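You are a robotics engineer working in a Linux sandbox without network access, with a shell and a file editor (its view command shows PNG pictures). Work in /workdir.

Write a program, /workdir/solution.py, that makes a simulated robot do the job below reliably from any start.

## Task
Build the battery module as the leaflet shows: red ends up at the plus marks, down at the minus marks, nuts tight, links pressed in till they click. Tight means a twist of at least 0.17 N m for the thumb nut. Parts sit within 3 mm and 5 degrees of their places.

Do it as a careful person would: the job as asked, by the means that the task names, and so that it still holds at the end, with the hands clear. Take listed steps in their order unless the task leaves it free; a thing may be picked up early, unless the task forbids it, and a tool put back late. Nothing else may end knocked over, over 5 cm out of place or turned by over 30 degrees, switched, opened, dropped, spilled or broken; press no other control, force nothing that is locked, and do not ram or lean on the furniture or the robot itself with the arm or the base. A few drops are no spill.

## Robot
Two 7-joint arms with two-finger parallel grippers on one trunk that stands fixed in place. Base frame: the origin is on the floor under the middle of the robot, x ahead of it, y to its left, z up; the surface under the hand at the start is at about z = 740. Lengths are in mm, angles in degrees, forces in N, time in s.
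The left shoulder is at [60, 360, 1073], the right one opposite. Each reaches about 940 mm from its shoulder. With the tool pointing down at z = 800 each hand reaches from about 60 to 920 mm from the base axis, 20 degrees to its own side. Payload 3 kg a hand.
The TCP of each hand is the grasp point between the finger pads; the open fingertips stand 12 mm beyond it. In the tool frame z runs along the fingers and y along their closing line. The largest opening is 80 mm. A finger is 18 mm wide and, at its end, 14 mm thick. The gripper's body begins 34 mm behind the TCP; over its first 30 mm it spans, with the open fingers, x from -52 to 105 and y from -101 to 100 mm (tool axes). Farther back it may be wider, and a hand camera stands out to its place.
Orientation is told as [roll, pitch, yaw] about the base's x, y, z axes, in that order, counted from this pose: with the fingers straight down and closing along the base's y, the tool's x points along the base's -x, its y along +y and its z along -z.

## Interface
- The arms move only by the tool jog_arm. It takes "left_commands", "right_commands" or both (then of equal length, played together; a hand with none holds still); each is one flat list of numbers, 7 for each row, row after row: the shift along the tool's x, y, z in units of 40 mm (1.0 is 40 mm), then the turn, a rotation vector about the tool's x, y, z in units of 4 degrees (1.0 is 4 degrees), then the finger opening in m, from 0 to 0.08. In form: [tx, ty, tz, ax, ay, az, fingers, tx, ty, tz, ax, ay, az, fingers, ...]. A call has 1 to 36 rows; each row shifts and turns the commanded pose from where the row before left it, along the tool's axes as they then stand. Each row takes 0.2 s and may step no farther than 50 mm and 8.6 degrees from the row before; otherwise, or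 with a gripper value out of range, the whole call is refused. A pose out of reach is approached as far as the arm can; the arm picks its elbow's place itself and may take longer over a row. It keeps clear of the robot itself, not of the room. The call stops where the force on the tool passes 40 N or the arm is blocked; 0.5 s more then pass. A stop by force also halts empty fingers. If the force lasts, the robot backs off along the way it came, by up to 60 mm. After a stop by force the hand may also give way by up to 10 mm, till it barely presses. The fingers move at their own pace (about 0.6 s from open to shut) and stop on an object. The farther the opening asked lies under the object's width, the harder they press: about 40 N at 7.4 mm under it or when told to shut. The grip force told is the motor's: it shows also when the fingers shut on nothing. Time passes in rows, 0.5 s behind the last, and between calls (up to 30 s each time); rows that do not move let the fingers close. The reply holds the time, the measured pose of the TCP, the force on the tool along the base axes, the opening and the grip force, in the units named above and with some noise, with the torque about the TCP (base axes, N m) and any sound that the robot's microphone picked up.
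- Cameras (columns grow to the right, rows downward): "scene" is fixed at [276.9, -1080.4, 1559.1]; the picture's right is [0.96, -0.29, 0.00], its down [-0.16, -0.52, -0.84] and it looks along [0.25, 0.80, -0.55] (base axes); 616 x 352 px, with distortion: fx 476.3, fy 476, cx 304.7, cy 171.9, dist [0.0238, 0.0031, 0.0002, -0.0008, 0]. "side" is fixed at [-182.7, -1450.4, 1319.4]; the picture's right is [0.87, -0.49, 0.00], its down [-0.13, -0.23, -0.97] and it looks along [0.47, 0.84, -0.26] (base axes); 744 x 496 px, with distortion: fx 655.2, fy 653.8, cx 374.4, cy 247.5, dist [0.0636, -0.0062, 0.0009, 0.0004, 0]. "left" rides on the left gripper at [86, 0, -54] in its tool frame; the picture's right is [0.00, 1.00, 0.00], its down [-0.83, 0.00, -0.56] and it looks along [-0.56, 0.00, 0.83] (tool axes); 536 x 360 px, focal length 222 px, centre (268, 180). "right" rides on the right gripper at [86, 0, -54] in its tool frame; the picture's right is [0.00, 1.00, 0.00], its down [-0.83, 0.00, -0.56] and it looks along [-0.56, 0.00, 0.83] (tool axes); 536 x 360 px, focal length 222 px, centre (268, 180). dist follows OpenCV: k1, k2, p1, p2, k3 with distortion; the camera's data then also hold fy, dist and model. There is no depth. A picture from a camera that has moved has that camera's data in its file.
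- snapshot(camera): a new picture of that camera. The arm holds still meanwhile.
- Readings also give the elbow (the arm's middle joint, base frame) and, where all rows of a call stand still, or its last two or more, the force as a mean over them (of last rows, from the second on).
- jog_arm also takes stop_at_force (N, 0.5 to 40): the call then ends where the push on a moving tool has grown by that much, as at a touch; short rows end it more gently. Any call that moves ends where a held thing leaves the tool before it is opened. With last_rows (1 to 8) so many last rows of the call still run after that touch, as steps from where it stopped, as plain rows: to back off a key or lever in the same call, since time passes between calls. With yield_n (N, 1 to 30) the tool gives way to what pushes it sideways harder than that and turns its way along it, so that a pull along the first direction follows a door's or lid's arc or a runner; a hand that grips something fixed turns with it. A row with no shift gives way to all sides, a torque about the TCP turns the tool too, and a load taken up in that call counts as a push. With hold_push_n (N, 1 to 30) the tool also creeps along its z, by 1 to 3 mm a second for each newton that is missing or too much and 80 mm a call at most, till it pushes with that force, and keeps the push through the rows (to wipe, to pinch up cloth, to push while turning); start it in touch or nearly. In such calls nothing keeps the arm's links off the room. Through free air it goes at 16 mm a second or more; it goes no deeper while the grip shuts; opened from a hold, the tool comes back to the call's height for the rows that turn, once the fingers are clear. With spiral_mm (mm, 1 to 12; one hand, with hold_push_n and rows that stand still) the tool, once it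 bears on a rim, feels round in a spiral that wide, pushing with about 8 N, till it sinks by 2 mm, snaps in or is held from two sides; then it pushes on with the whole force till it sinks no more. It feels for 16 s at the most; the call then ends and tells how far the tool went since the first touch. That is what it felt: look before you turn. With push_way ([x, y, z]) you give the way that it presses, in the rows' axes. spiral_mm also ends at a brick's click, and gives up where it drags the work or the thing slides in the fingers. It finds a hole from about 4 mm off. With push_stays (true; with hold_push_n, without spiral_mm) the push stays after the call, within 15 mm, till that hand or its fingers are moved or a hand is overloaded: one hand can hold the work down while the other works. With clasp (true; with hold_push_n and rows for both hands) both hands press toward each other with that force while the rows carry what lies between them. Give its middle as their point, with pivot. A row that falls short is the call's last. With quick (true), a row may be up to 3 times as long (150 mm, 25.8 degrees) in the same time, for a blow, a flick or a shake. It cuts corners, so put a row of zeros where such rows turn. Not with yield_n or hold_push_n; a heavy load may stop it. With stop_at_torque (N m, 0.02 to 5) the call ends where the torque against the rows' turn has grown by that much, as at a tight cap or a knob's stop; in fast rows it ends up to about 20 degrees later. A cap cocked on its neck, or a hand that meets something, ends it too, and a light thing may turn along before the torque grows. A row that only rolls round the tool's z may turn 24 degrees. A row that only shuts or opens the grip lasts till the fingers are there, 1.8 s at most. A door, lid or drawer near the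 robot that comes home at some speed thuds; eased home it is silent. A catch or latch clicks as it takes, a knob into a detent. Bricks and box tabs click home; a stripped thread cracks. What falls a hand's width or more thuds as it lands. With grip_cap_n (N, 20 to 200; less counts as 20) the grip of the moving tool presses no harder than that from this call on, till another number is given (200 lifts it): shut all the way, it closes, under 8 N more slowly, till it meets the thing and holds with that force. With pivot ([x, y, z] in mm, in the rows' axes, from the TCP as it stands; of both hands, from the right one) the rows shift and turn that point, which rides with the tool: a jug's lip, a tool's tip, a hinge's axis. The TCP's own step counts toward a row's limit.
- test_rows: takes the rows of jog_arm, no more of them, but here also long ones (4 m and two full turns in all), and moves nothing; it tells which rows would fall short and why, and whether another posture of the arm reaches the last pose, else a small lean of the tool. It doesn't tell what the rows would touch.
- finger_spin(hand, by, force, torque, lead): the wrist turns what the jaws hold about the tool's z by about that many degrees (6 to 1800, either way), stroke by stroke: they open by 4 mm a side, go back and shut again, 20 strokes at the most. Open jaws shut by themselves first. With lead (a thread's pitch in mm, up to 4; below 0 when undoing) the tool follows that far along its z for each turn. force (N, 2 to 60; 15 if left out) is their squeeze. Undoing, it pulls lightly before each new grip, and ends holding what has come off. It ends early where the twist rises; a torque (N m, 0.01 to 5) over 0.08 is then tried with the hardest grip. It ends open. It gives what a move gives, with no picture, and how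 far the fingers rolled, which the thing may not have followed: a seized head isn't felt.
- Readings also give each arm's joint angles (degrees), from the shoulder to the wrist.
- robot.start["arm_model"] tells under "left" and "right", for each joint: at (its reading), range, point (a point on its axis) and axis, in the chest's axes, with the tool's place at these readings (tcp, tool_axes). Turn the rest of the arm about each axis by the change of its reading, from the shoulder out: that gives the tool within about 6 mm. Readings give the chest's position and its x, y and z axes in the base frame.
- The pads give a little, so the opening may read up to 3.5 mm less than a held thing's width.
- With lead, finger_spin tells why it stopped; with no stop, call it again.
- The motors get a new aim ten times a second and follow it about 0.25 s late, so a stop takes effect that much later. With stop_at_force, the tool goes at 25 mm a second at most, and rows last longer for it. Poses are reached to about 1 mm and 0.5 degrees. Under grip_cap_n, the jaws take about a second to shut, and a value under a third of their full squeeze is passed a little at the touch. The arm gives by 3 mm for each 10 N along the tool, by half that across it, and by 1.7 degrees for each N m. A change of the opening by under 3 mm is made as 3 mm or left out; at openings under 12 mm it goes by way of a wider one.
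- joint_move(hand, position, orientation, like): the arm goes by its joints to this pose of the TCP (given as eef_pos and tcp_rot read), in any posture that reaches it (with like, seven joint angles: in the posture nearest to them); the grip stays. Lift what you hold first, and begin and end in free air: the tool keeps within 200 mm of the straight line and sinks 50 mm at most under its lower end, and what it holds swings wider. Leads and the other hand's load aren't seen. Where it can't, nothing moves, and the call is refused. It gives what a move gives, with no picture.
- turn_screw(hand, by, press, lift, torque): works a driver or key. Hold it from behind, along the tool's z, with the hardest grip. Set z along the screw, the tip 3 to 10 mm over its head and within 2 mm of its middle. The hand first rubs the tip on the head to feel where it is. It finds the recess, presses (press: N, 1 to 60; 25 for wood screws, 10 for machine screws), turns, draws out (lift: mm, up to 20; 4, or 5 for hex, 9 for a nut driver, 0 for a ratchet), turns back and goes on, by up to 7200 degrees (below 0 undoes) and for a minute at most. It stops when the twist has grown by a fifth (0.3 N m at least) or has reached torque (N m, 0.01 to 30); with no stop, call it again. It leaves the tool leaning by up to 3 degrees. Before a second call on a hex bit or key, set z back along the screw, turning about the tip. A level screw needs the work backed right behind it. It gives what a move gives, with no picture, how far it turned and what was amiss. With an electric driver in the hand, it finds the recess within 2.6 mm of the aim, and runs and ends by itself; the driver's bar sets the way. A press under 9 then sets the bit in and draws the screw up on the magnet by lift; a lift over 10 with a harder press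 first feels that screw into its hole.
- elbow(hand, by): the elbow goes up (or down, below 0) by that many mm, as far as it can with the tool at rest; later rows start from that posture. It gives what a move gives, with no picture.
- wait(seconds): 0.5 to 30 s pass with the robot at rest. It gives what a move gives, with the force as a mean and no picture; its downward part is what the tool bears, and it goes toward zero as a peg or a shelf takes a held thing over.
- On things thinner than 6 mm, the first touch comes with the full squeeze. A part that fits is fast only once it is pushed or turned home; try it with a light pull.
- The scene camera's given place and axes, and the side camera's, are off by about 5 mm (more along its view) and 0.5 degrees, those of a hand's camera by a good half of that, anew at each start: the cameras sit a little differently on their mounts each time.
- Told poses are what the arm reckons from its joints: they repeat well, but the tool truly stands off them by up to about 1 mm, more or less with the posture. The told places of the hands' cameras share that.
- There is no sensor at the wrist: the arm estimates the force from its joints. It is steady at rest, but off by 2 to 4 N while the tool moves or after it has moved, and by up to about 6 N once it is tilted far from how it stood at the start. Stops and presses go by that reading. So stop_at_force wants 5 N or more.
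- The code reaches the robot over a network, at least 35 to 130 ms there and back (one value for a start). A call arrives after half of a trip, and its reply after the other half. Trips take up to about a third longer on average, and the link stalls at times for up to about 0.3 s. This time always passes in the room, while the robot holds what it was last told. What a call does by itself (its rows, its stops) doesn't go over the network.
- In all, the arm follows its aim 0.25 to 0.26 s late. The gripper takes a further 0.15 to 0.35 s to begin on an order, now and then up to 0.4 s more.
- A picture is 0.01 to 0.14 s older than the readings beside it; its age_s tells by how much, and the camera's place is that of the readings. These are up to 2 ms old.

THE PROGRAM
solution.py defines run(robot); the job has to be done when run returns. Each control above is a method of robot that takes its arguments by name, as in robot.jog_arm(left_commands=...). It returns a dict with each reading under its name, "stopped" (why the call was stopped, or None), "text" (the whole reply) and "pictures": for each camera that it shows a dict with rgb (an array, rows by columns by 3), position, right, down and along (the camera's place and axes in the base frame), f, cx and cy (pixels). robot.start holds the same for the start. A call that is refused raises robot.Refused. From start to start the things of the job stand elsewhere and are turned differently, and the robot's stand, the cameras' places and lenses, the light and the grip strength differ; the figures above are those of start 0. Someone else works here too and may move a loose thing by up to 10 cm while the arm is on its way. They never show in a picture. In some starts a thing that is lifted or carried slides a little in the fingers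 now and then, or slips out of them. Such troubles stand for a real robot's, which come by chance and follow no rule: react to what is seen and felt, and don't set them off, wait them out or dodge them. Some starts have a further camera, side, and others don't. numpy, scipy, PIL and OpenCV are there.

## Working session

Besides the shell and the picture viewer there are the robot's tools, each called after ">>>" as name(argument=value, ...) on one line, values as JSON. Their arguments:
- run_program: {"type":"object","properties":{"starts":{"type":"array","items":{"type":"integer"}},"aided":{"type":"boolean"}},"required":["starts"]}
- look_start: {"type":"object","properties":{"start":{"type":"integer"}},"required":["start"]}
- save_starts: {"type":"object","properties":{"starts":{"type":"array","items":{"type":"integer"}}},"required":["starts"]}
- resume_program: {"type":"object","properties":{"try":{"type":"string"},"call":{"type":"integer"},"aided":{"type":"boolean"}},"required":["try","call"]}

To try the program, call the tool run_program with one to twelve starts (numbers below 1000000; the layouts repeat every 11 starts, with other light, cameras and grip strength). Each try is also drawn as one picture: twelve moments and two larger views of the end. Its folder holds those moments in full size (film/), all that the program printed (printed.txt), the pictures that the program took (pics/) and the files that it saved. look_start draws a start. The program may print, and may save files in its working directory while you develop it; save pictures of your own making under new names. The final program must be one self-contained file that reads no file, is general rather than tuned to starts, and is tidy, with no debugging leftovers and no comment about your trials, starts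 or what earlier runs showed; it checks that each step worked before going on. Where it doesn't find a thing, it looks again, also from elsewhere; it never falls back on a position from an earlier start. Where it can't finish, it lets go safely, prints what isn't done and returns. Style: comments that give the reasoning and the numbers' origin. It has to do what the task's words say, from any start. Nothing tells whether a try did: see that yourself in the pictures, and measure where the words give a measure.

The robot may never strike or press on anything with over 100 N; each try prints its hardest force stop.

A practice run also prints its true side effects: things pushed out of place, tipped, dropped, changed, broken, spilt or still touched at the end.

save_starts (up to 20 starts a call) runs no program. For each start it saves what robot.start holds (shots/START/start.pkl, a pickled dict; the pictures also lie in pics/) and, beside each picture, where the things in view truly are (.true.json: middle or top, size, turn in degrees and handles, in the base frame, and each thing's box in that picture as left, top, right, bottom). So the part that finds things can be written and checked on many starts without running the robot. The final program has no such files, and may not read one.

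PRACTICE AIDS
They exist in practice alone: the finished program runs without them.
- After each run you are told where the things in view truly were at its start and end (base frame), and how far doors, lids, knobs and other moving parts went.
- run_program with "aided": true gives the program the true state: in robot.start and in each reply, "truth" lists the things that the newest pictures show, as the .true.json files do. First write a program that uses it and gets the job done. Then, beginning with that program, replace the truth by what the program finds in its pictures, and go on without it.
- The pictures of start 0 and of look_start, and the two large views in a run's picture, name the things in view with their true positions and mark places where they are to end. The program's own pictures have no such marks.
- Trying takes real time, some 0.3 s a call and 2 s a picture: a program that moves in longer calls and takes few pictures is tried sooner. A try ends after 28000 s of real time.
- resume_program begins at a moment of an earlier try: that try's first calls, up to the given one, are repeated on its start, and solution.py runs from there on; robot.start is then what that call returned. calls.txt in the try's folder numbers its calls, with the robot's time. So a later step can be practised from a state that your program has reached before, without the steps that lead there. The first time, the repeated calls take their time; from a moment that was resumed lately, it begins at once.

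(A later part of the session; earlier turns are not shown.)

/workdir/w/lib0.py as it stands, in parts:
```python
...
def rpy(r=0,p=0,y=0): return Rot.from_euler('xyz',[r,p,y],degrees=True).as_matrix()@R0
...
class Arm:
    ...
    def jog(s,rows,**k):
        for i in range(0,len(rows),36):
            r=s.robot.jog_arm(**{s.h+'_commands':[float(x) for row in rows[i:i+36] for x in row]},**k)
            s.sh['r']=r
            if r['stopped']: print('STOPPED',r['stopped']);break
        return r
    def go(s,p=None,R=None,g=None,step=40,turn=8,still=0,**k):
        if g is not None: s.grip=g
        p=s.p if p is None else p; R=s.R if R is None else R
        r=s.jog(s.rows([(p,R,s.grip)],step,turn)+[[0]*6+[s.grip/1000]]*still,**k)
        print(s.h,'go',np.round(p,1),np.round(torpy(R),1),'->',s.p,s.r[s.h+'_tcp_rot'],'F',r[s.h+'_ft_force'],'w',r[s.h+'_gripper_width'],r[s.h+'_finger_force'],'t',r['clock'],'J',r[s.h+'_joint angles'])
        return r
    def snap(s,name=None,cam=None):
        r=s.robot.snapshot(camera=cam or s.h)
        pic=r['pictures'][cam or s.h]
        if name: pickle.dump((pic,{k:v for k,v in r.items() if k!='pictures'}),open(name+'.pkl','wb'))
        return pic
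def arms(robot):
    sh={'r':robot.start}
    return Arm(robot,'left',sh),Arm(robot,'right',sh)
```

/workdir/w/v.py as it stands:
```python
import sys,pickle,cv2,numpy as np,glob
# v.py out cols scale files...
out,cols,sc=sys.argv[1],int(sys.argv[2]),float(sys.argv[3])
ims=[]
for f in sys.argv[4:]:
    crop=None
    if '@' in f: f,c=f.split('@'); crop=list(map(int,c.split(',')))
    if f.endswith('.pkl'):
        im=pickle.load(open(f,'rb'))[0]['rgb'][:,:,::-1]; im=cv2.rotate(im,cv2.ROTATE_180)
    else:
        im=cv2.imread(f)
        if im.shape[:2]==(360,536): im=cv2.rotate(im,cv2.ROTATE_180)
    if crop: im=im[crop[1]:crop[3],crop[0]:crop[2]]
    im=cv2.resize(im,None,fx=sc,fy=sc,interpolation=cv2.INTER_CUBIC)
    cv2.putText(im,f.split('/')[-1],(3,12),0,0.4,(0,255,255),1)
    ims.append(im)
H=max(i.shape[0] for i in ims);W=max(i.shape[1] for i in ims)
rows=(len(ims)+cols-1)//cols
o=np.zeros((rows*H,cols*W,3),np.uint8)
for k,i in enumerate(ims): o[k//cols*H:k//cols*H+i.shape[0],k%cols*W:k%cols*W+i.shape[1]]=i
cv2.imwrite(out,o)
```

View /workdir/w/o.png

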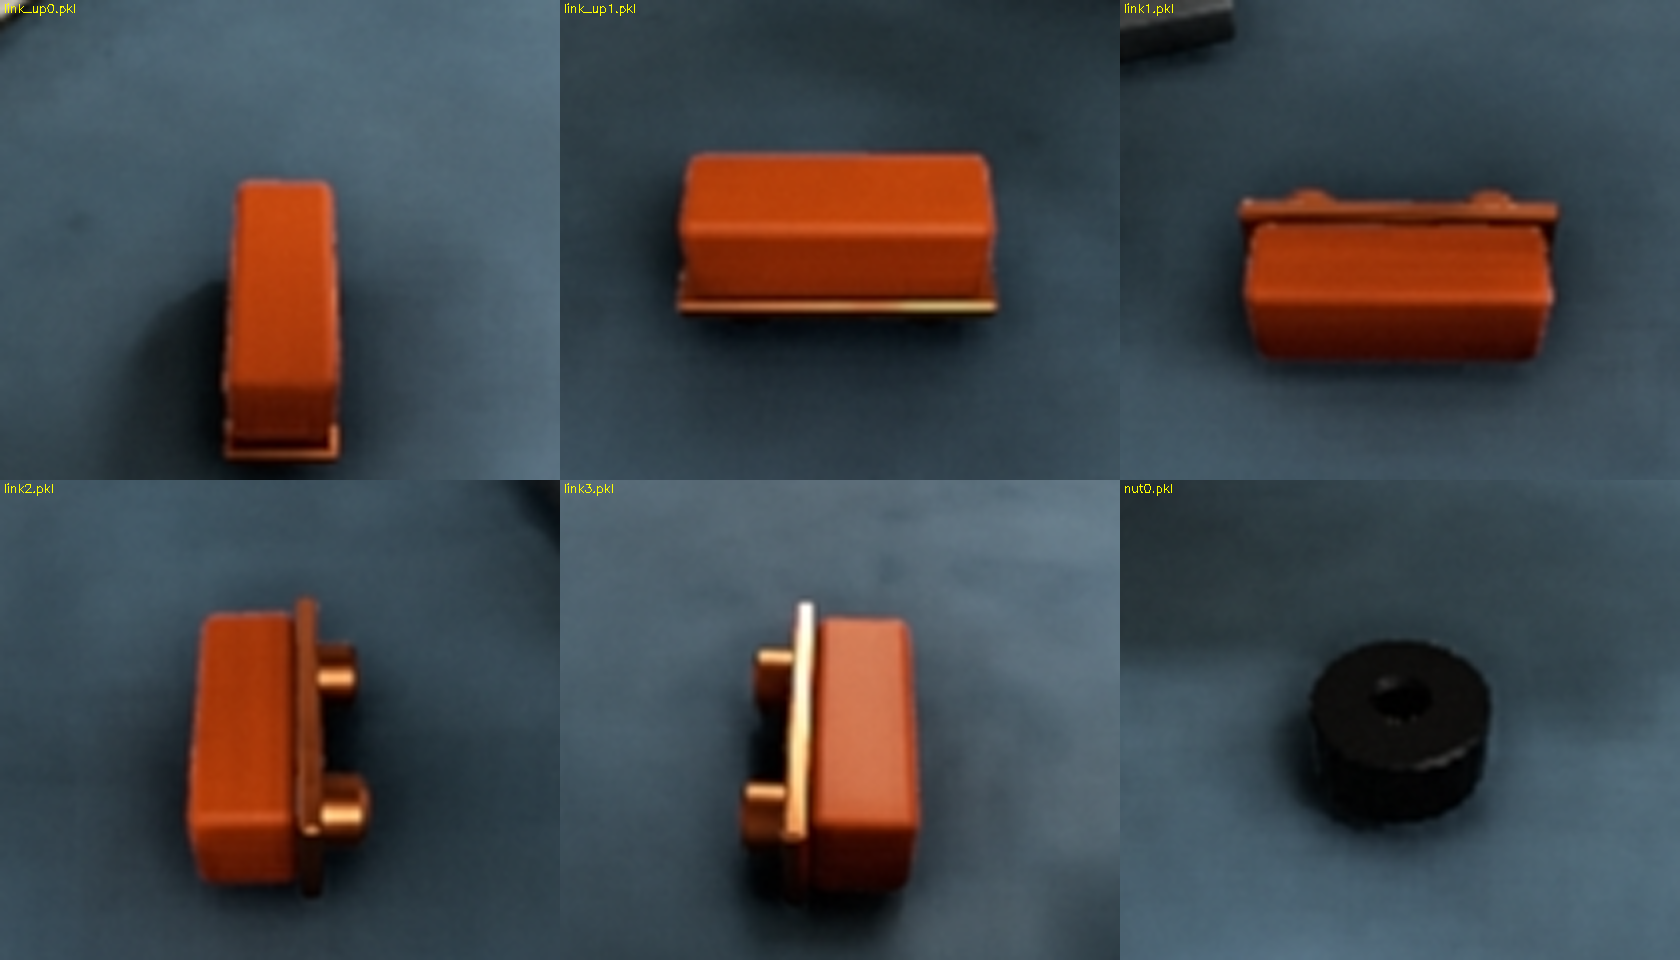

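View /workdir/w/o2.png

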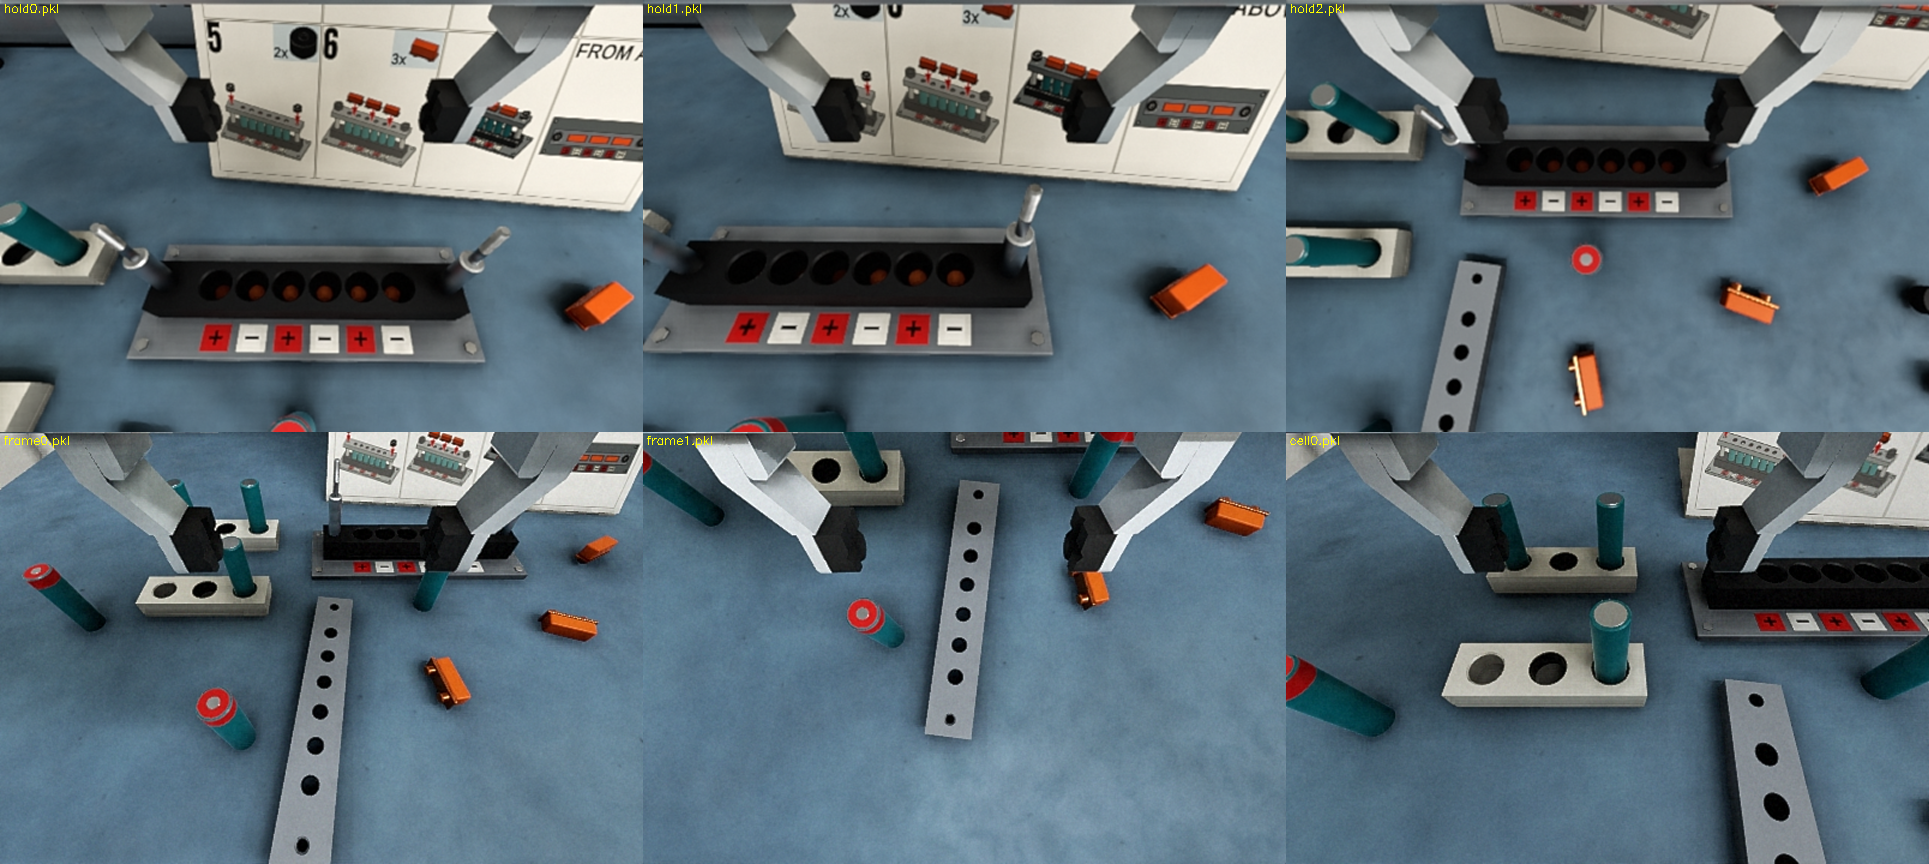

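```bash
cd /workdir; cat > w/geo.py <<'E'
import numpy as np, cv2, pickle, json
def load(f):
    if f.endswith('.pkl'): return pickle.load(open(f,'rb'))[0]
    p=json.load(open(f[:-4]+'.json')); p={k:(np.array(v) if isinstance(v,list) else v) for k,v in p.items()}
    p['rgb']=cv2.imread(f)[:,:,::-1].copy(); return p
def proj(p,X):
    d=np.asarray(X,float)-p['position']
    z=d@p['along']
    return np.stack([p['cx']+p['f']*(d@p['right'])/z,p['cy']+p['f']*(d@p['down'])/z],-1)
def ray(p,u,v): 
    d=p['along']+p['right']*(u-p['cx'])/p['f']+p['down']*(v-p['cy'])/p['f']; return d/np.linalg.norm(d)
def plane(p,o,a,b,ra,rb,res=0.25,gamma=1,grid=10):
    # image columns along a, rows along b
    A=np.arange(ra[0],ra[1],res*np.sign(ra[1]-ra[0]));B=np.arange(rb[0],rb[1],res*np.sign(rb[1]-rb[0]))
    X=np.array(o,float)+A[None,:,None]*np.array(a,float)+B[:,None,None]*np.array(b,float)
    uv=(proj(p,X)-0.5).astype(np.float32)
    im=cv2.remap(p['rgb'],uv[...,0],uv[...,1],cv2.INTER_CUBIC)
    im=(255*(im/255.)**gamma).astype(np.uint8)[:,:,::-1].copy()
    if grid:
      ov=im.copy()
      for i,x in enumerate(A):
        if abs(x/grid-round(x/grid))<1e-6:
            cv2.line(ov,(i,0),(i,len(B)),(0,255,0),1); cv2.putText(im,str(int(round(x))),(i+1,10),0,0.33,(0,255,255),1);cv2.putText(ov,str(int(round(x))),(i+1,10),0,0.33,(0,255,255),1)
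      for i,x in enumerate(B):
        if abs(x/grid-round(x/grid))<1e-6:
            cv2.line(ov,(0,i),(len(A),i),(0,255,0),1); cv2.putText(im,str(int(round(x))),(0,i-1),0,0.33,(0,255,255),1);cv2.putText(ov,str(int(round(x))),(0,i-1),0,0.33,(0,255,255),1)
      im=cv2.addWeighted(im,0.75,ov,0.25,0)
    return im
def top(p,z,xr,yr,**k): return plane(p,[0,0,z],[0,1,0],[1,0,0],(yr[1],yr[0]),(xr[1],xr[0]),**k)
E
cat > w/t.py <<'E'
import sys; sys.path.insert(0,'w')
from geo import *
d='runs/002_start1/'
ims=[top(load(d+n+'.pkl'),z,(640,740),(-100,200),res=0.25,gamma=0.5) for n,z in [('hold0',746),('hold0',770),('hold2',770)]]
cv2.imwrite('w/o.png',np.vstack(ims))
ims=[plane(load(d+n+'.pkl'),[700,0,0],[0,1,0],[0,0,1],(200,-100),(860,740),res=0.25,gamma=0.6) for n in ['hold1','frame0']]
cv2.imwrite('w/o2.png',np.vstack(ims))
E
python3 w/t.py
```

```text
(no output)
```

View /workdir/w/o.png

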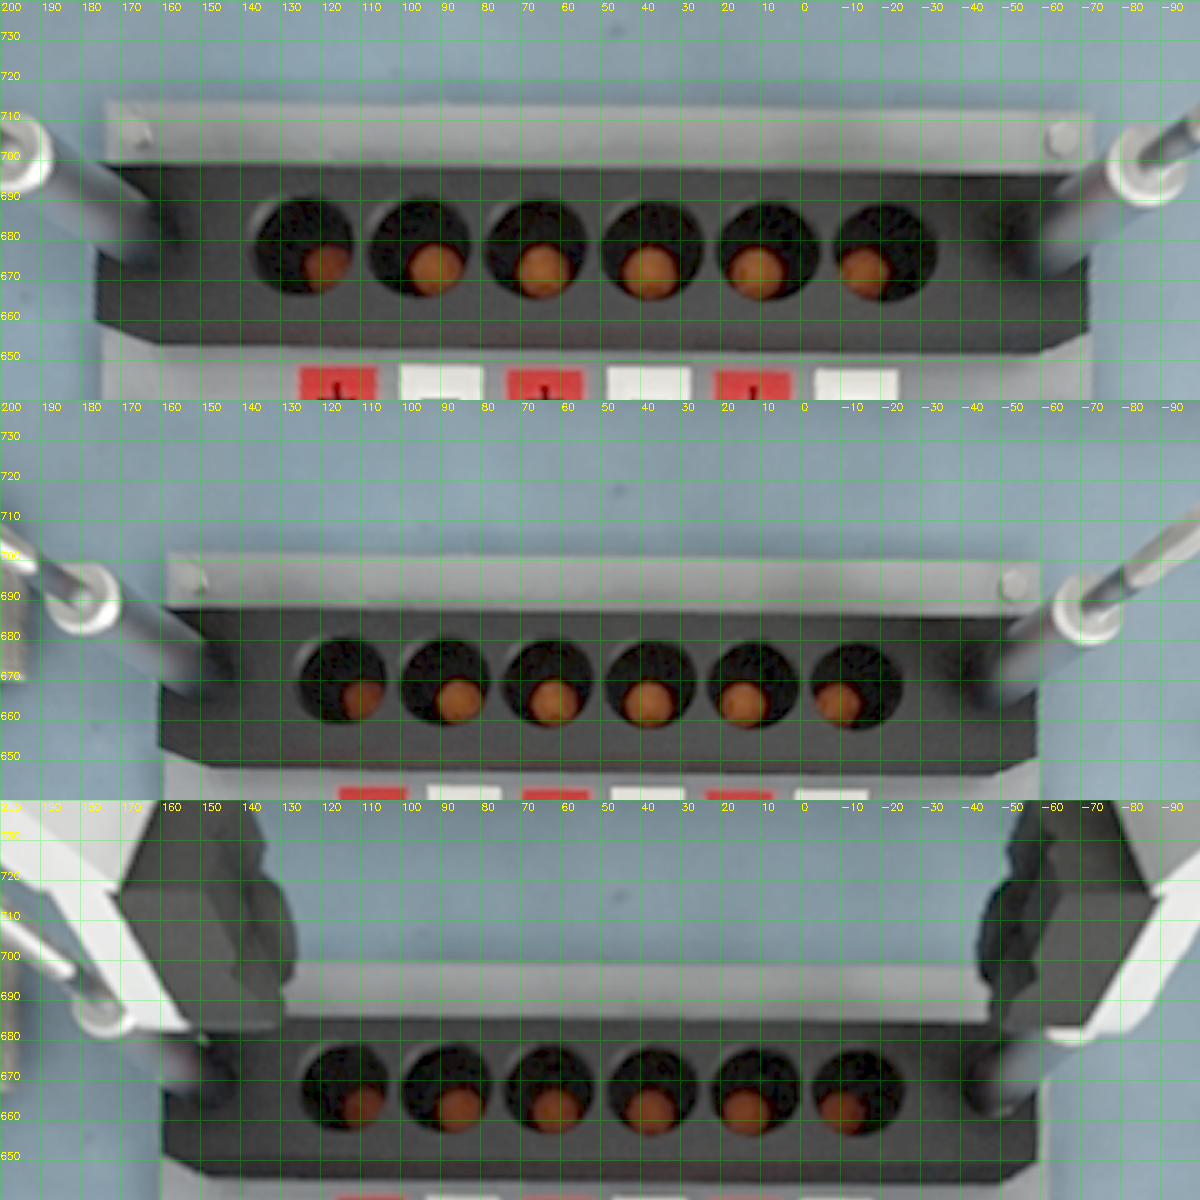

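View /workdir/w/o2.png

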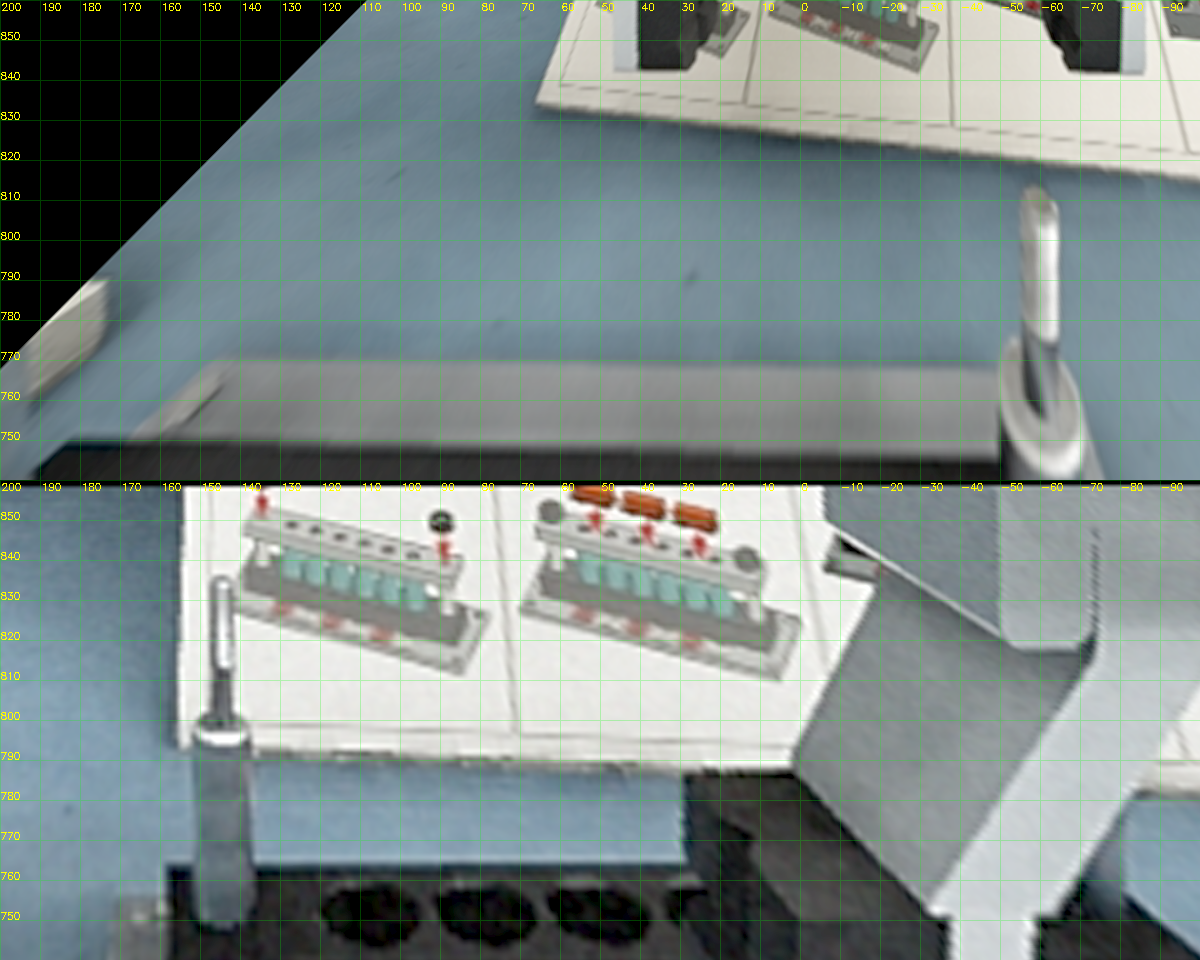

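```bash
cd /workdir; cat > w/e2.py <<'E'
def run(robot):
    L,R=arms(robot)
    L.go([450,420,1050],rpy())
    R.go([400,-400,860],rpy(0,20,0))
    for g in (80,60,40,20,0):
        R.go(g=g,still=5); R.snap(f'f{g}')
    R.go([400,-400,770],rpy(0,0,0),g=0)
    r=R.go([400,-400,745],rpy(0,0,0),stop_at_force=6,step=2);print(r['text'])
    R.go([400,-400,900],g=80)
    R.go([640,50,900],rpy(0,0,0))
    for i,y in enumerate((-80,-40,0,45,90,135,180)):
        R.go([640,50,900],rpy(0,0,y),still=2); R.snap(f'y{i}')
    R.go([640,50,900],rpy(0,0,90))
    R.go([640,50,900],rpy(0,0,0))
    R.go([640,-45,890],rpy(0,-30,0),still=2); R.snap('s0')
    R.go([670,-45,890],rpy(0,0,0),still=2); R.snap('s1')
    R.go([670,-45,890],rpy(0,0,90),still=2); R.snap('s2')
    R.go([670,-45,880],rpy(0,0,90),g=0,still=4)
    R.go([670,-45,850],rpy(0,0,90),stop_at_force=6,step=2); R.snap('t0'); R.snap('t0s','scene')
    R.go([670,-45,890],rpy(0,0,90))
    R.go([670,-15,890],rpy(0,0,90))
    R.go([670,-15,800],rpy(0,0,90),stop_at_force=6,step=3); R.snap('t1'); R.snap('t1s','side')
    R.go([670,-15,890],rpy(0,0,90))
    R.go([670,11,890],rpy(0,0,90))
    R.go([670,11,800],rpy(0,0,90),stop_at_force=6,step=3); R.snap('t2'); R.snap('t2s','side')
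    R.go([670,11,890],rpy(0,0,90))
    R.go([670,37,890],rpy(0,0,90))
    R.go([670,37,800],rpy(0,0,90),stop_at_force=6,step=3); R.snap('t3'); R.snap('t3s','side')
    R.go([670,37,890],rpy(0,0,90))
    R.go([670,115,890],rpy(0,0,90))
    R.go([670,115,800],rpy(0,0,90),stop_at_force=6,step=3); R.snap('t4'); R.snap('t4s','side')
    R.go([670,115,890],rpy(0,0,90))
    R.go([670,89,890],rpy(0,0,90))
    R.go([670,89,800],rpy(0,0,90),stop_at_force=6,step=3); R.snap('t5'); R.snap('t5s','side')
    R.go([670,89,890],rpy(0,0,90))
    for rows in ([1,0,0,0,0,0,0.08],[-10,0,0,0,0,0,0.08], [0,10,0,0,0,0,0.08]):
        r=robot.test_rows(right_commands=rows); print({k:v for k,v in r.items() if k!='truth'})
E
cat w/lib0.py w/e2.py > solution.py
```

```text
(no output)
```

>>> run_program(starts=[1])

```text
start 1: the program ran to its end; ended at 102 s after 71 calls; force stops 0; side effects: none; picture: runs/003_start1/film.png
truly, at the start (base frame, mm): lithium cell middle [444.0, 225.0, 775.0], turned 97.0 degrees; lithium cell middle [586.0, 53.0, 775.0], turned 142.0 degrees; lithium cell middle [590.0, 243.0, 780.0], turned -90.0 degrees; lithium cell middle [700.0, 327.0, 780.0], turned -90.0 degrees; lithium cell middle [560.0, 399.0, 775.0], turned 75.0 degrees; lithium cell middle [700.0, 243.0, 780.0], turned -90.0 degrees; top frame middle [472.0, 162.0, 747.0], turned -7.0 degrees; thumb nut middle [555.0, -235.0, 748.0], turned 19.0 degrees; thumb nut middle [486.0, -241.0, 748.0], turned -80.0 degrees; cell link middle [488.0, 56.0, 748.0], turned 12.0 degrees; cell link middle [552.0, -82.0, 748.0], turned -110.0 degrees; cell link middle [664.0, -170.0, 751.0], turned -62.0 degrees; leaflet middle [874.0, -62.0, 873.0], turned -96.0 degrees
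truly, at the end (base frame, mm): lithium cell middle [444.0, 225.0, 775.0], turned 97.0 degrees; lithium cell middle [586.0, 53.0, 775.0], turned 142.0 degrees; lithium cell middle [590.0, 243.0, 780.0], turned -90.0 degrees; lithium cell middle [700.0, 327.0, 780.0], turned -90.0 degrees; lithium cell middle [560.0, 399.0, 775.0], turned 75.0 degrees; lithium cell middle [700.0, 243.0, 780.0], turned -90.0 degrees; top frame middle [472.0, 162.0, 747.0], turned -7.0 degrees; thumb nut middle [555.0, -235.0, 748.0], turned 19.0 degrees; thumb nut middle [486.0, -241.0, 748.0], turned -80.0 degrees; cell link middle [488.0, 56.0, 748.0], turned 12.0 degrees; cell link middle [552.0, -82.0, 748.0], turned -110.0 degrees; cell link middle [664.0, -170.0, 751.0], turned -62.0 degrees; leaflet middle [874.0, -62.0, 873.0], turned -96.0 degrees
.1]
right go [670  11 890] [ 0.  0. 90.] -> [669.8  11.4 889.4] [-0.1, 0.3, 89.8] F [0.0, -0.6, -0.7] w 0.0 32.2 t 67.4 J [13.3, 43.3, 23.0, 85.3, -19.4, 55.4, -47.9]
right go [670  11 800] [ 0.  0. 90.] -> [670.4  11.  799.4] [0.1, 0.0, 90.2] F [1.7, -0.8, -0.4] w 0.0 32.0 t 74.0 J [14.9, 52.0, 20.5, 84.0, -21.8, 48.0, -47.2]
right go [670  11 890] [ 0.  0. 90.] -> [669.7  10.5 889.9] [0.0, -0.1, 89.8] F [-0.2, 0.2, -2.3] w 0.0 31.5 t 75.3 J [13.2, 43.1, 23.0, 85.6, -18.9, 55.2, -48.3]
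right go [670  37 890] [ 0.  0. 90.] -> [670.1  36.7 890.9] [-0.3, 0.3, 90.1] F [1.9, -1.1, -1.3] w 0.0 31.9 t 76.0 J [16.2, 45.8, 22.6, 80.6, -19.6, 57.5, -46.9]
right go [670  37 800] [ 0.  0. 90.] -> [670.2  37.  800.3] [0.1, -0.2, 90.1] F [1.0, -0.2, -1.0] w 0.0 31.6 t 82.8 J [17.5, 54.2, 20.4, 79.5, -21.4, 50.0, -46.2]
right go [670  37 890] [ 0.  0. 90.] -> [669.9  37.  889.9] [0.1, -0.2, 90.1] F [1.5, 0.9, -3.0] w 0.0 31.7 t 84.0 J [16.0, 45.7, 22.7, 80.8, -18.8, 57.2, -47.3]
right go [670 115 890] [ 0.  0. 90.] -> [670.  115.2 889.6] [0.0, 0.2, 90.0] F [0.5, -0.8, -0.8] w 0.0 31.9 t 85.2 J [25.2, 56.3, 21.6, 61.3, -19.8, 65.8, -44.0]
right go [670 115 800] [ 0.  0. 90.] -> [670.9 116.2 803.2] [-0.2, -0.2, 90.0] F [-0.6, -1.1, 4.3] w 0.0 31.1 t 91.7 J [26.2, 64.1, 19.8, 60.0, -20.9, 58.8, -43.7]
right go [670 115 890] [ 0.  0. 90.] -> [669.4 114.2 886. ] [0.0, 0.2, 90.0] F [0.3, -1.4, -1.8] w 0.0 32.2 t 93.0 J [25.3, 56.2, 21.1, 62.0, -19.4, 65.2, -44.1]
right go [670  89 890] [ 0.  0. 90.] -> [670.9  88.6 890.6] [0.1, -0.1, 89.9] F [1.0, 0.6, -1.0] w 0.0 31.6 t 93.9 J [22.2, 52.0, 21.5, 69.0, -18.8, 62.4, -45.1]
right go [670  89 800] [ 0.  0. 90.] -> [669.9  89.5 800.7] [0.2, -0.1, 89.9] F [0.9, -0.6, -0.1] w 0.0 31.8 t 100.7 J [23.5, 60.2, 19.5, 67.7, -20.4, 55.4, -44.5]
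right go [670  89 890] [ 0.  0. 90.] -> [669.8  88.1 889.7] [0.2, -0.1, 89.9] F [0.3, -0.7, -1.3] w 0.0 31.4 t 101.9 J [21.3, 52.2, 22.9, 69.3, -20.1, 62.4, -44.5]
{'stopped': None, 'text': 'every row is in reach', 'every row is in reach': '', 'pictures': {}}
{'stopped': None, 'text': 'right hand would fall short: row 1 (row 1: the arm is stretched; short by 321.0 mm and 0.0 degrees; no clear posture reaches the last pose from here)', 'right hand would fall short': 'row 1 (row 1: the arm is stretched; short by 321.0 mm and 0.0 degrees; no clear posture reaches the last pose from here)', 'pictures': {}}
{'stopped': None, 'text': 'every row is in reach', 'every row is in reach': '', 'pictures': {}}
```

```bash
cd /workdir; f=runs/003_start1; grep -v "^left_\|^right_\|^chest" $f/printed.txt | cut -c1-170 | sed -n '8,14p;24,34p'; python3 w/v.py w/o.png 3 3 $f/f80.pkl@60,0,270,140 $f/f40.pkl@110,0,320,140 $f/f0.pkl@160,0,370,140 $f/s0.pkl@160,80,370,220 $f/s1.pkl@160,100,370,240 $f/t0.pkl@160,40,370,180; python3 w/v.py w/o2.png 2 1.3 $f/t4s.pkl  $f/t1s.pkl
```

```text
right go [ 400 -400  770] [0. 0. 0.] -> [ 400.5 -400.8  770.6] [0.1, -0.2, 0.1] F [1.0, -1.2, -1.5] w 0.0 31.9 t 15.6 J [-4.2, 14.5, -0.7, 163.5, 7.9, 1.9, -12.8]
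STOPPED stopped in row 12 (right hand): the force on the tool changed by as much as was asked; the commanded pose now lies on the row's line, as far along as the tool got
right go [ 400 -400  745] [0. 0. 0.] -> [ 400.3 -400.1  752.6] [0.0, -0.2, 0.1] F [1.0, -1.2, -0.6] w 0.0 31.6 t 18.5 J [-5.5, 19.0, 0.8, 162.3, 8.2, -1.5, -13.0]
clock: 18.5
right joints allow a turn about the tool's z of: [180.0, -260.0]
stopped in row 12 (right hand): the force on the tool changed by as much as was asked; the commanded pose now lies on the row's line, as far along as the tool got
right go [ 400 -400  900] [-0.  -0.2  0.1] -> [ 399.9 -399.3  899. ] [-0.2, -0.2, 0.1] F [1.4, -1.4, -2.0] w 80.0 0.1 t 19.8 J [2.0, -16.2, -10.0, 166.4, -6.0, 29.4, -2.4
right go [640  50 900] [0. 0. 0.] -> [639.2  50.2 899.9] [-0.1, 0.1, 0.0] F [0.8, -0.6, -2.3] w 80.0 0.0 t 45.1 J [30.4, 39.2, 6.1, 87.0, -4.8, 54.1, 38.0]
right go [640 -45 890] [  0. -30.   0.] -> [640.5 -45.4 889.8] [0.0, -30.0, 0.2] F [1.4, -1.6, -0.1] w 80.0 0.1 t 46.9 J [45.5, 28.1, -19.1, 118.6, -34.8, 10.2, 63.4]
right go [670 -45 890] [0. 0. 0.] -> [670.1 -44.4 890.5] [-0.1, 0.0, 0.0] F [1.0, -2.4, -1.8] w 80.0 0.1 t 48.6 J [21.8, 36.0, 6.5, 94.2, -5.0, 50.2, 30.3]
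right go [670 -45 890] [ 0.  0. 90.] -> [670.4 -44.9 889.9] [0.0, -0.1, 89.8] F [-0.4, 0.0, -0.2] w 80.0 0.1 t 52.0 J [7.2, 38.5, 23.9, 93.7, -18.6, 51.7, -51.7]
right go [670 -45 880] [ 0.  0. 90.] -> [669.6 -45.  880.5] [0.0, 0.0, 90.3] F [0.8, 0.8, 0.1] w 0.0 32.0 t 53.6 J [7.3, 39.3, 23.6, 94.0, -19.0, 50.8, -51.9]
STOPPED stopped in row 13 (right hand): the force on the tool changed by as much as was asked; the commanded pose now lies on the row's line, as far along as the tool got
right go [670 -45 850] [ 0.  0. 90.] -> [669.9 -45.  860.7] [0.1, 0.0, 89.8] F [0.3, -1.0, -0.9] w 0.0 31.7 t 56.8 J [7.9, 41.2, 22.8, 93.9, -19.7, 49.1, -51.1]
right go [670 -45 890] [ 0.  0. 90.] -> [670.1 -44.9 889.9] [-0.1, -0.1, 90.2] F [0.0, -0.8, -1.0] w 0.0 32.0 t 57.9 J [7.2, 38.4, 23.8, 93.9, -18.6, 51.6, -52.1]
right go [670 -15 890] [ 0.  0. 90.] -> [669.4 -14.7 889.7] [0.0, -0.1, 89.8] F [0.7, -0.6, -0.6] w 0.0 31.7 t 58.7 J [10.2, 40.8, 23.6, 89.8, -19.0, 53.4, -49.6]
right go [670 -15 800] [ 0.  0. 90.] -> [670.  -15.2 799.4] [0.0, -0.1, 90.2] F [0.5, -0.3, -1.7] w 0.0 31.8 t 65.3 J [12.3, 49.7, 20.7, 88.4, -22.0, 45.9, -48.6]
right go [670 -15 890] [ 0.  0. 90.] -> [669.3 -14.9 890.7] [0.0, -0.1, 90.2] F [2.2, -0.6, -0.7] w 0.0 32.2 t 66.5 J [10.3, 40.7, 23.5, 89.8, -18.8, 53.4, -50.1]
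```

View /workdir/w/o.png

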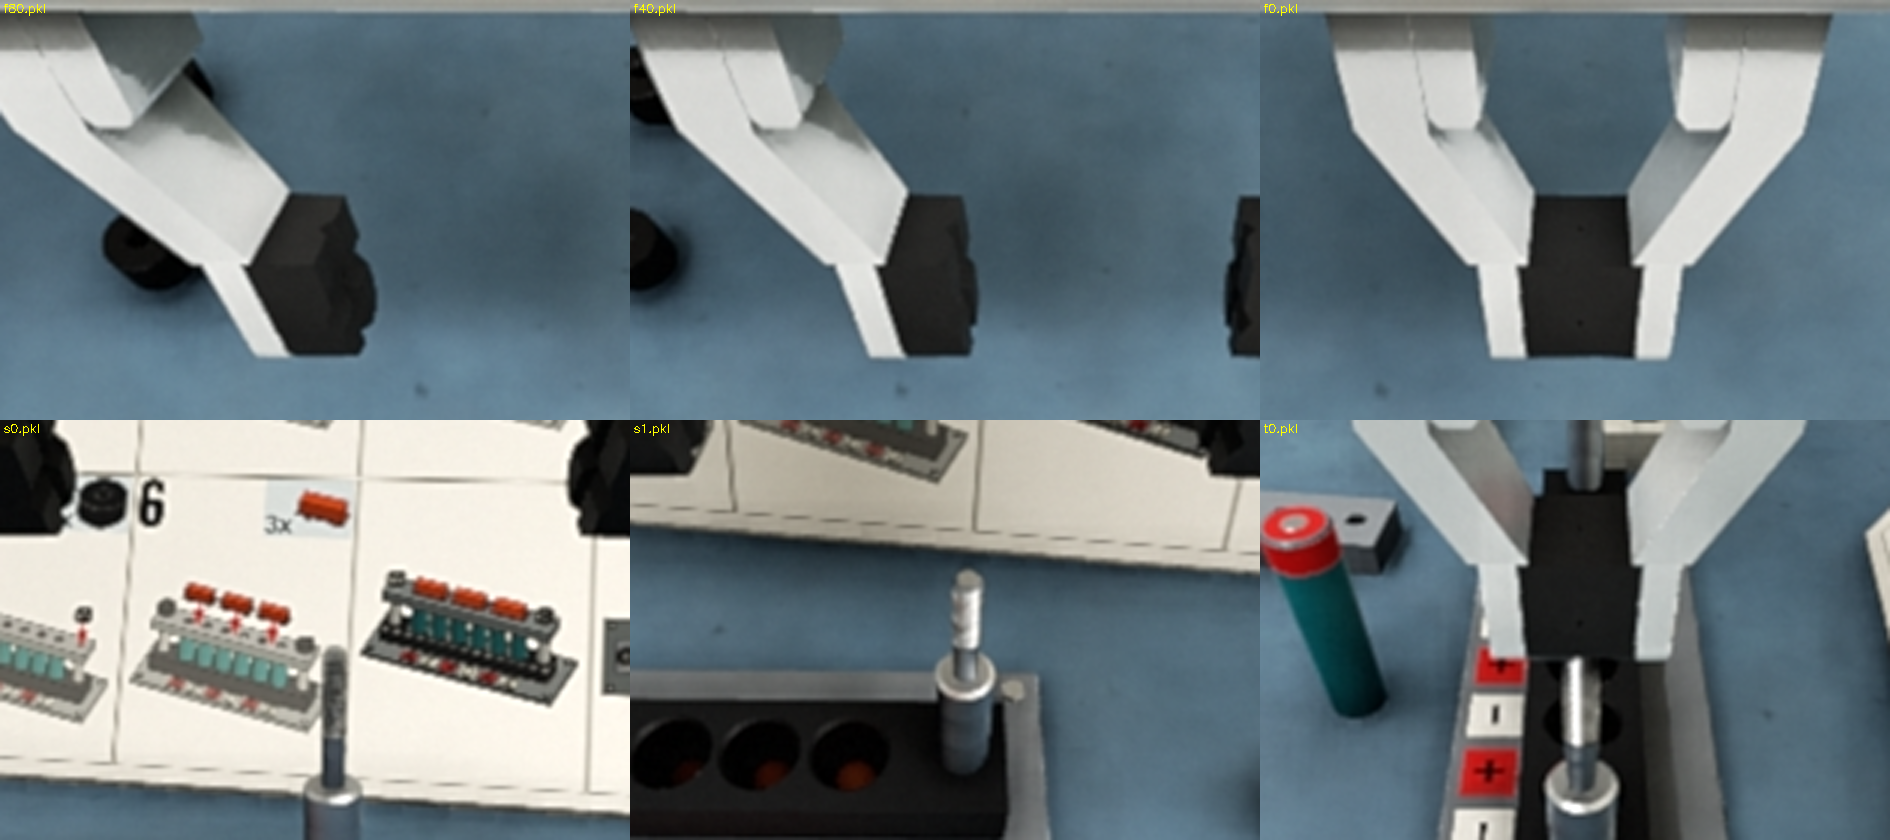

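View /workdir/w/o2.png

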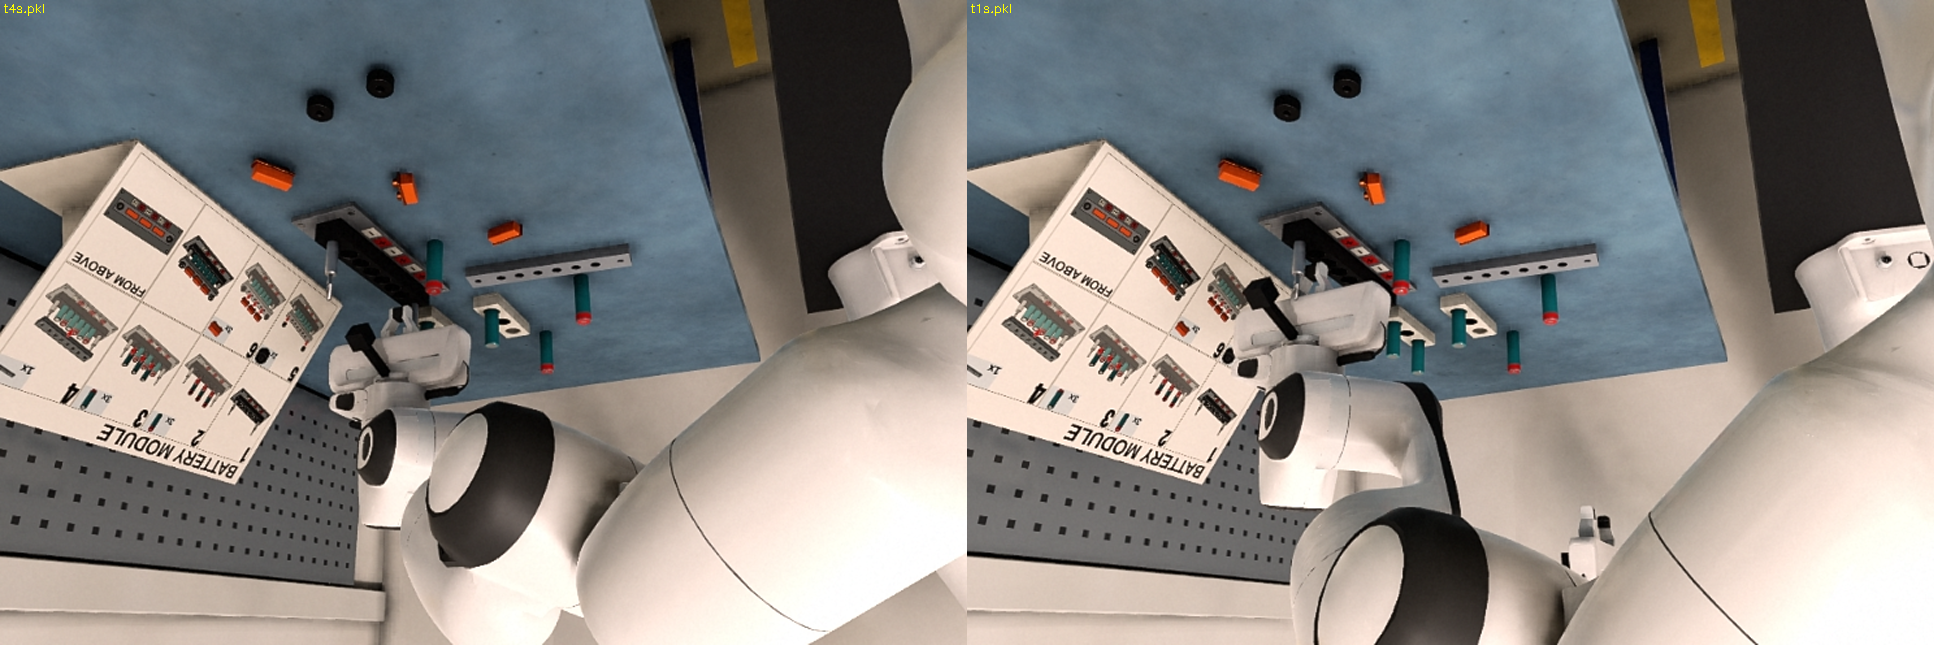

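```bash
cd /workdir
cat > w/e3.py <<'E'
def run(robot):
    L,R=arms(robot)
    L.go([450,420,1050],rpy())
    R.go([520,-450,860],rpy(0,0,0),g=20)
    for d in ([0,0,0],[0,0,0],[0.3,0,0],[0.3,0,0],[0.3,0,0],[-0.3,0,0],[-0.3,0,0],[-1,0,0],[1,0,0],[0,0.5,0],[0,0.5,0],[0,-0.5,0],[0,0,1],[0,0,-1]):
        p=R.p; r=R.jog([[*(R.R.T@np.array(d)/40),0,0,0,0.02]]); print(d,np.round(R.p-p,1),r['right_tcp_rot'],r['right_ft_force'])
    for k in range(4):
        R.go([520+40*(k%2),-450,860],rpy()); r=robot.wait(seconds=1); R.sh['r']=r; print('   wait',R.p,r['right_tcp_rot'])
        R.go([520+40*(k%2),-450,860],rpy());R.go([520+40*(k%2),-450,860],rpy())
    for yaw,t in ((90,25),(90,35),(90,45),(90,-45),(90,-55),(90,-62),(90,-70)):
        Q=rpy(0,t,yaw); R.go([520,-450,860],Q)
        R.go([520,-450,800],Q)
        R.go([520,-450,750],Q,stop_at_force=5,step=2)
        R.snap(f'tilt{t}','side')
        R.go([520,-450,860],Q)
E
cat w/lib0.py w/e3.py > solution.py
```

```text
(no output)
```

>>> run_program(starts=[1], aided=true)

```text
start 1: the program ran to its end; ended at 79 s after 67 calls; force stops 2, the hardest at 40 N; side effects: none; picture: runs/004_start1/film.png
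truly, at the start (base frame, mm): lithium cell middle [444.0, 225.0, 775.0], turned 97.0 degrees; lithium cell middle [586.0, 53.0, 775.0], turned 142.0 degrees; lithium cell middle [590.0, 243.0, 780.0], turned -90.0 degrees; lithium cell middle [700.0, 327.0, 780.0], turned -90.0 degrees; lithium cell middle [560.0, 399.0, 775.0], turned 75.0 degrees; lithium cell middle [700.0, 243.0, 780.0], turned -90.0 degrees; top frame middle [472.0, 162.0, 747.0], turned -7.0 degrees; thumb nut middle [555.0, -235.0, 748.0], turned 19.0 degrees; thumb nut middle [486.0, -241.0, 748.0], turned -80.0 degrees; cell link middle [488.0, 56.0, 748.0], turned 12.0 degrees; cell link middle [552.0, -82.0, 748.0], turned -110.0 degrees; cell link middle [664.0, -170.0, 751.0], turned -62.0 degrees; leaflet middle [874.0, -62.0, 873.0], turned -96.0 degrees
truly, at the end (base frame, mm): lithium cell middle [444.0, 225.0, 775.0], turned 97.0 degrees; lithium cell middle [586.0, 53.0, 775.0], turned 142.0 degrees; lithium cell middle [590.0, 243.0, 780.0], turned -90.0 degrees; lithium cell middle [700.0, 327.0, 780.0], turned -90.0 degrees; lithium cell middle [560.0, 399.0, 775.0], turned 75.0 degrees; lithium cell middle [700.0, 243.0, 780.0], turned -90.0 degrees; top frame middle [472.0, 162.0, 747.0], turned -7.0 degrees; thumb nut middle [555.0, -235.0, 748.0], turned 19.0 degrees; thumb nut middle [486.0, -241.0, 748.0], turned -80.0 degrees; cell link middle [488.0, 56.0, 748.0], turned 12.0 degrees; cell link middle [552.0, -82.0, 748.0], turned -110.0 degrees; cell link middle [664.0, -170.0, 751.0], turned -62.0 degrees
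 commanded pose now lies on the row's line, as far along as the tool got
right go [ 520 -450  750] [  0. -55.  90.] -> [ 520.6 -450.4  790. ] [0.3, -54.9, 89.6] F [0.4, 0.0, -1.9] w 20.2 0.1 t 70.4 J [-36.8, 33.8, 10.4, 122.9, 47.1, 64.3, -153.6]
right go [ 520 -450  860] [  0. -55.  90.] -> [ 518.8 -449.8  859.8] [0.4, -54.9, 89.5] F [1.3, 0.8, -2.9] w 20.2 0.1 t 71.4 J [-37.6, 23.8, 10.7, 126.2, 46.4, 69.6, -149.1]
right go [ 520 -450  860] [ -0. -62.  90.] -> [ 520.7 -450.6  860.5] [-0.9, -62.4, 90.7] F [0.1, -1.2, -3.6] w 20.2 0.1 t 72.3 J [-40.1, 27.6, 11.2, 123.0, 48.1, 76.2, -151.5]
STOPPED stopped in row 2 (right hand): the force on the tool passed its limit at 40 N (the readings are from after the stop); the commanded pose is now the measured one
right go [ 520 -450  800] [ -0. -62.  90.] -> [ 519.6 -448.9  804.4] [0.5, -62.2, 90.0] F [0.7, 2.0, 0.8] w 20.2 0.1 t 73.5 J [-39.3, 35.4, 10.9, 120.3, 47.5, 72.2, -154.2]
STOPPED stopped in row 2 (right hand): the force on the tool changed by as much as was asked; the commanded pose now lies on the row's line, as far along as the tool got
right go [ 520 -450  750] [ -0. -62.  90.] -> [ 519.5 -449.2  804.5] [0.4, -62.2, 90.1] F [1.5, -1.0, -1.4] w 20.2 0.2 t 74.5 J [-39.3, 35.4, 10.9, 120.3, 47.5, 72.2, -154.3]
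right go [ 520 -450  860] [ -0. -62.  90.] -> [ 519.7 -450.2  859.5] [0.3, -62.2, 90.1] F [0.2, -0.4, -2.8] w 20.2 0.2 t 75.5 J [-40.2, 27.7, 11.3, 122.9, 47.5, 76.1, -151.0]
right go [ 520 -450  860] [  0. -70.  90.] -> [ 520.3 -450.1  860. ] [-0.4, -69.8, 90.4] F [1.2, -1.1, -3.7] w 20.2 0.0 t 76.4 J [-42.5, 31.7, 11.9, 119.9, 49.2, 82.4, -152.6]
STOPPED stopped in row 2 (right hand): the force on the tool passed its limit at 40 N (the readings are from after the stop); the commanded pose is now the measured one
right go [ 520 -450  800] [  0. -70.  90.] -> [ 519.5 -449.7  818.8] [0.4, -69.9, 89.2] F [1.0, -1.0, -3.0] w 20.2 0.0 t 77.5 J [-42.1, 37.3, 11.6, 118.2, 49.3, 79.5, -154.8]
STOPPED stopped in row 1 (right hand): the force on the tool changed by as much as was asked; the commanded pose now lies on the row's line, as far along as the tool got
right go [ 520 -450  750] [  0. -70.  90.] -> [ 520.2 -450.4  818.9] [0.2, -70.1, 89.3] F [0.7, -1.2, -2.9] w 20.2 0.0 t 78.3 J [-42.2, 37.5, 11.6, 118.0, 49.2, 79.7, -154.8]
right go [ 520 -450  860] [  0. -70.  90.] -> [ 519.7 -449.7  859.9] [0.3, -70.0, 89.7] F [-0.4, -0.5, -2.9] w 20.2 0.1 t 79.3 J [-42.8, 31.8, 12.1, 120.0, 49.2, 82.4, -152.4]
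```

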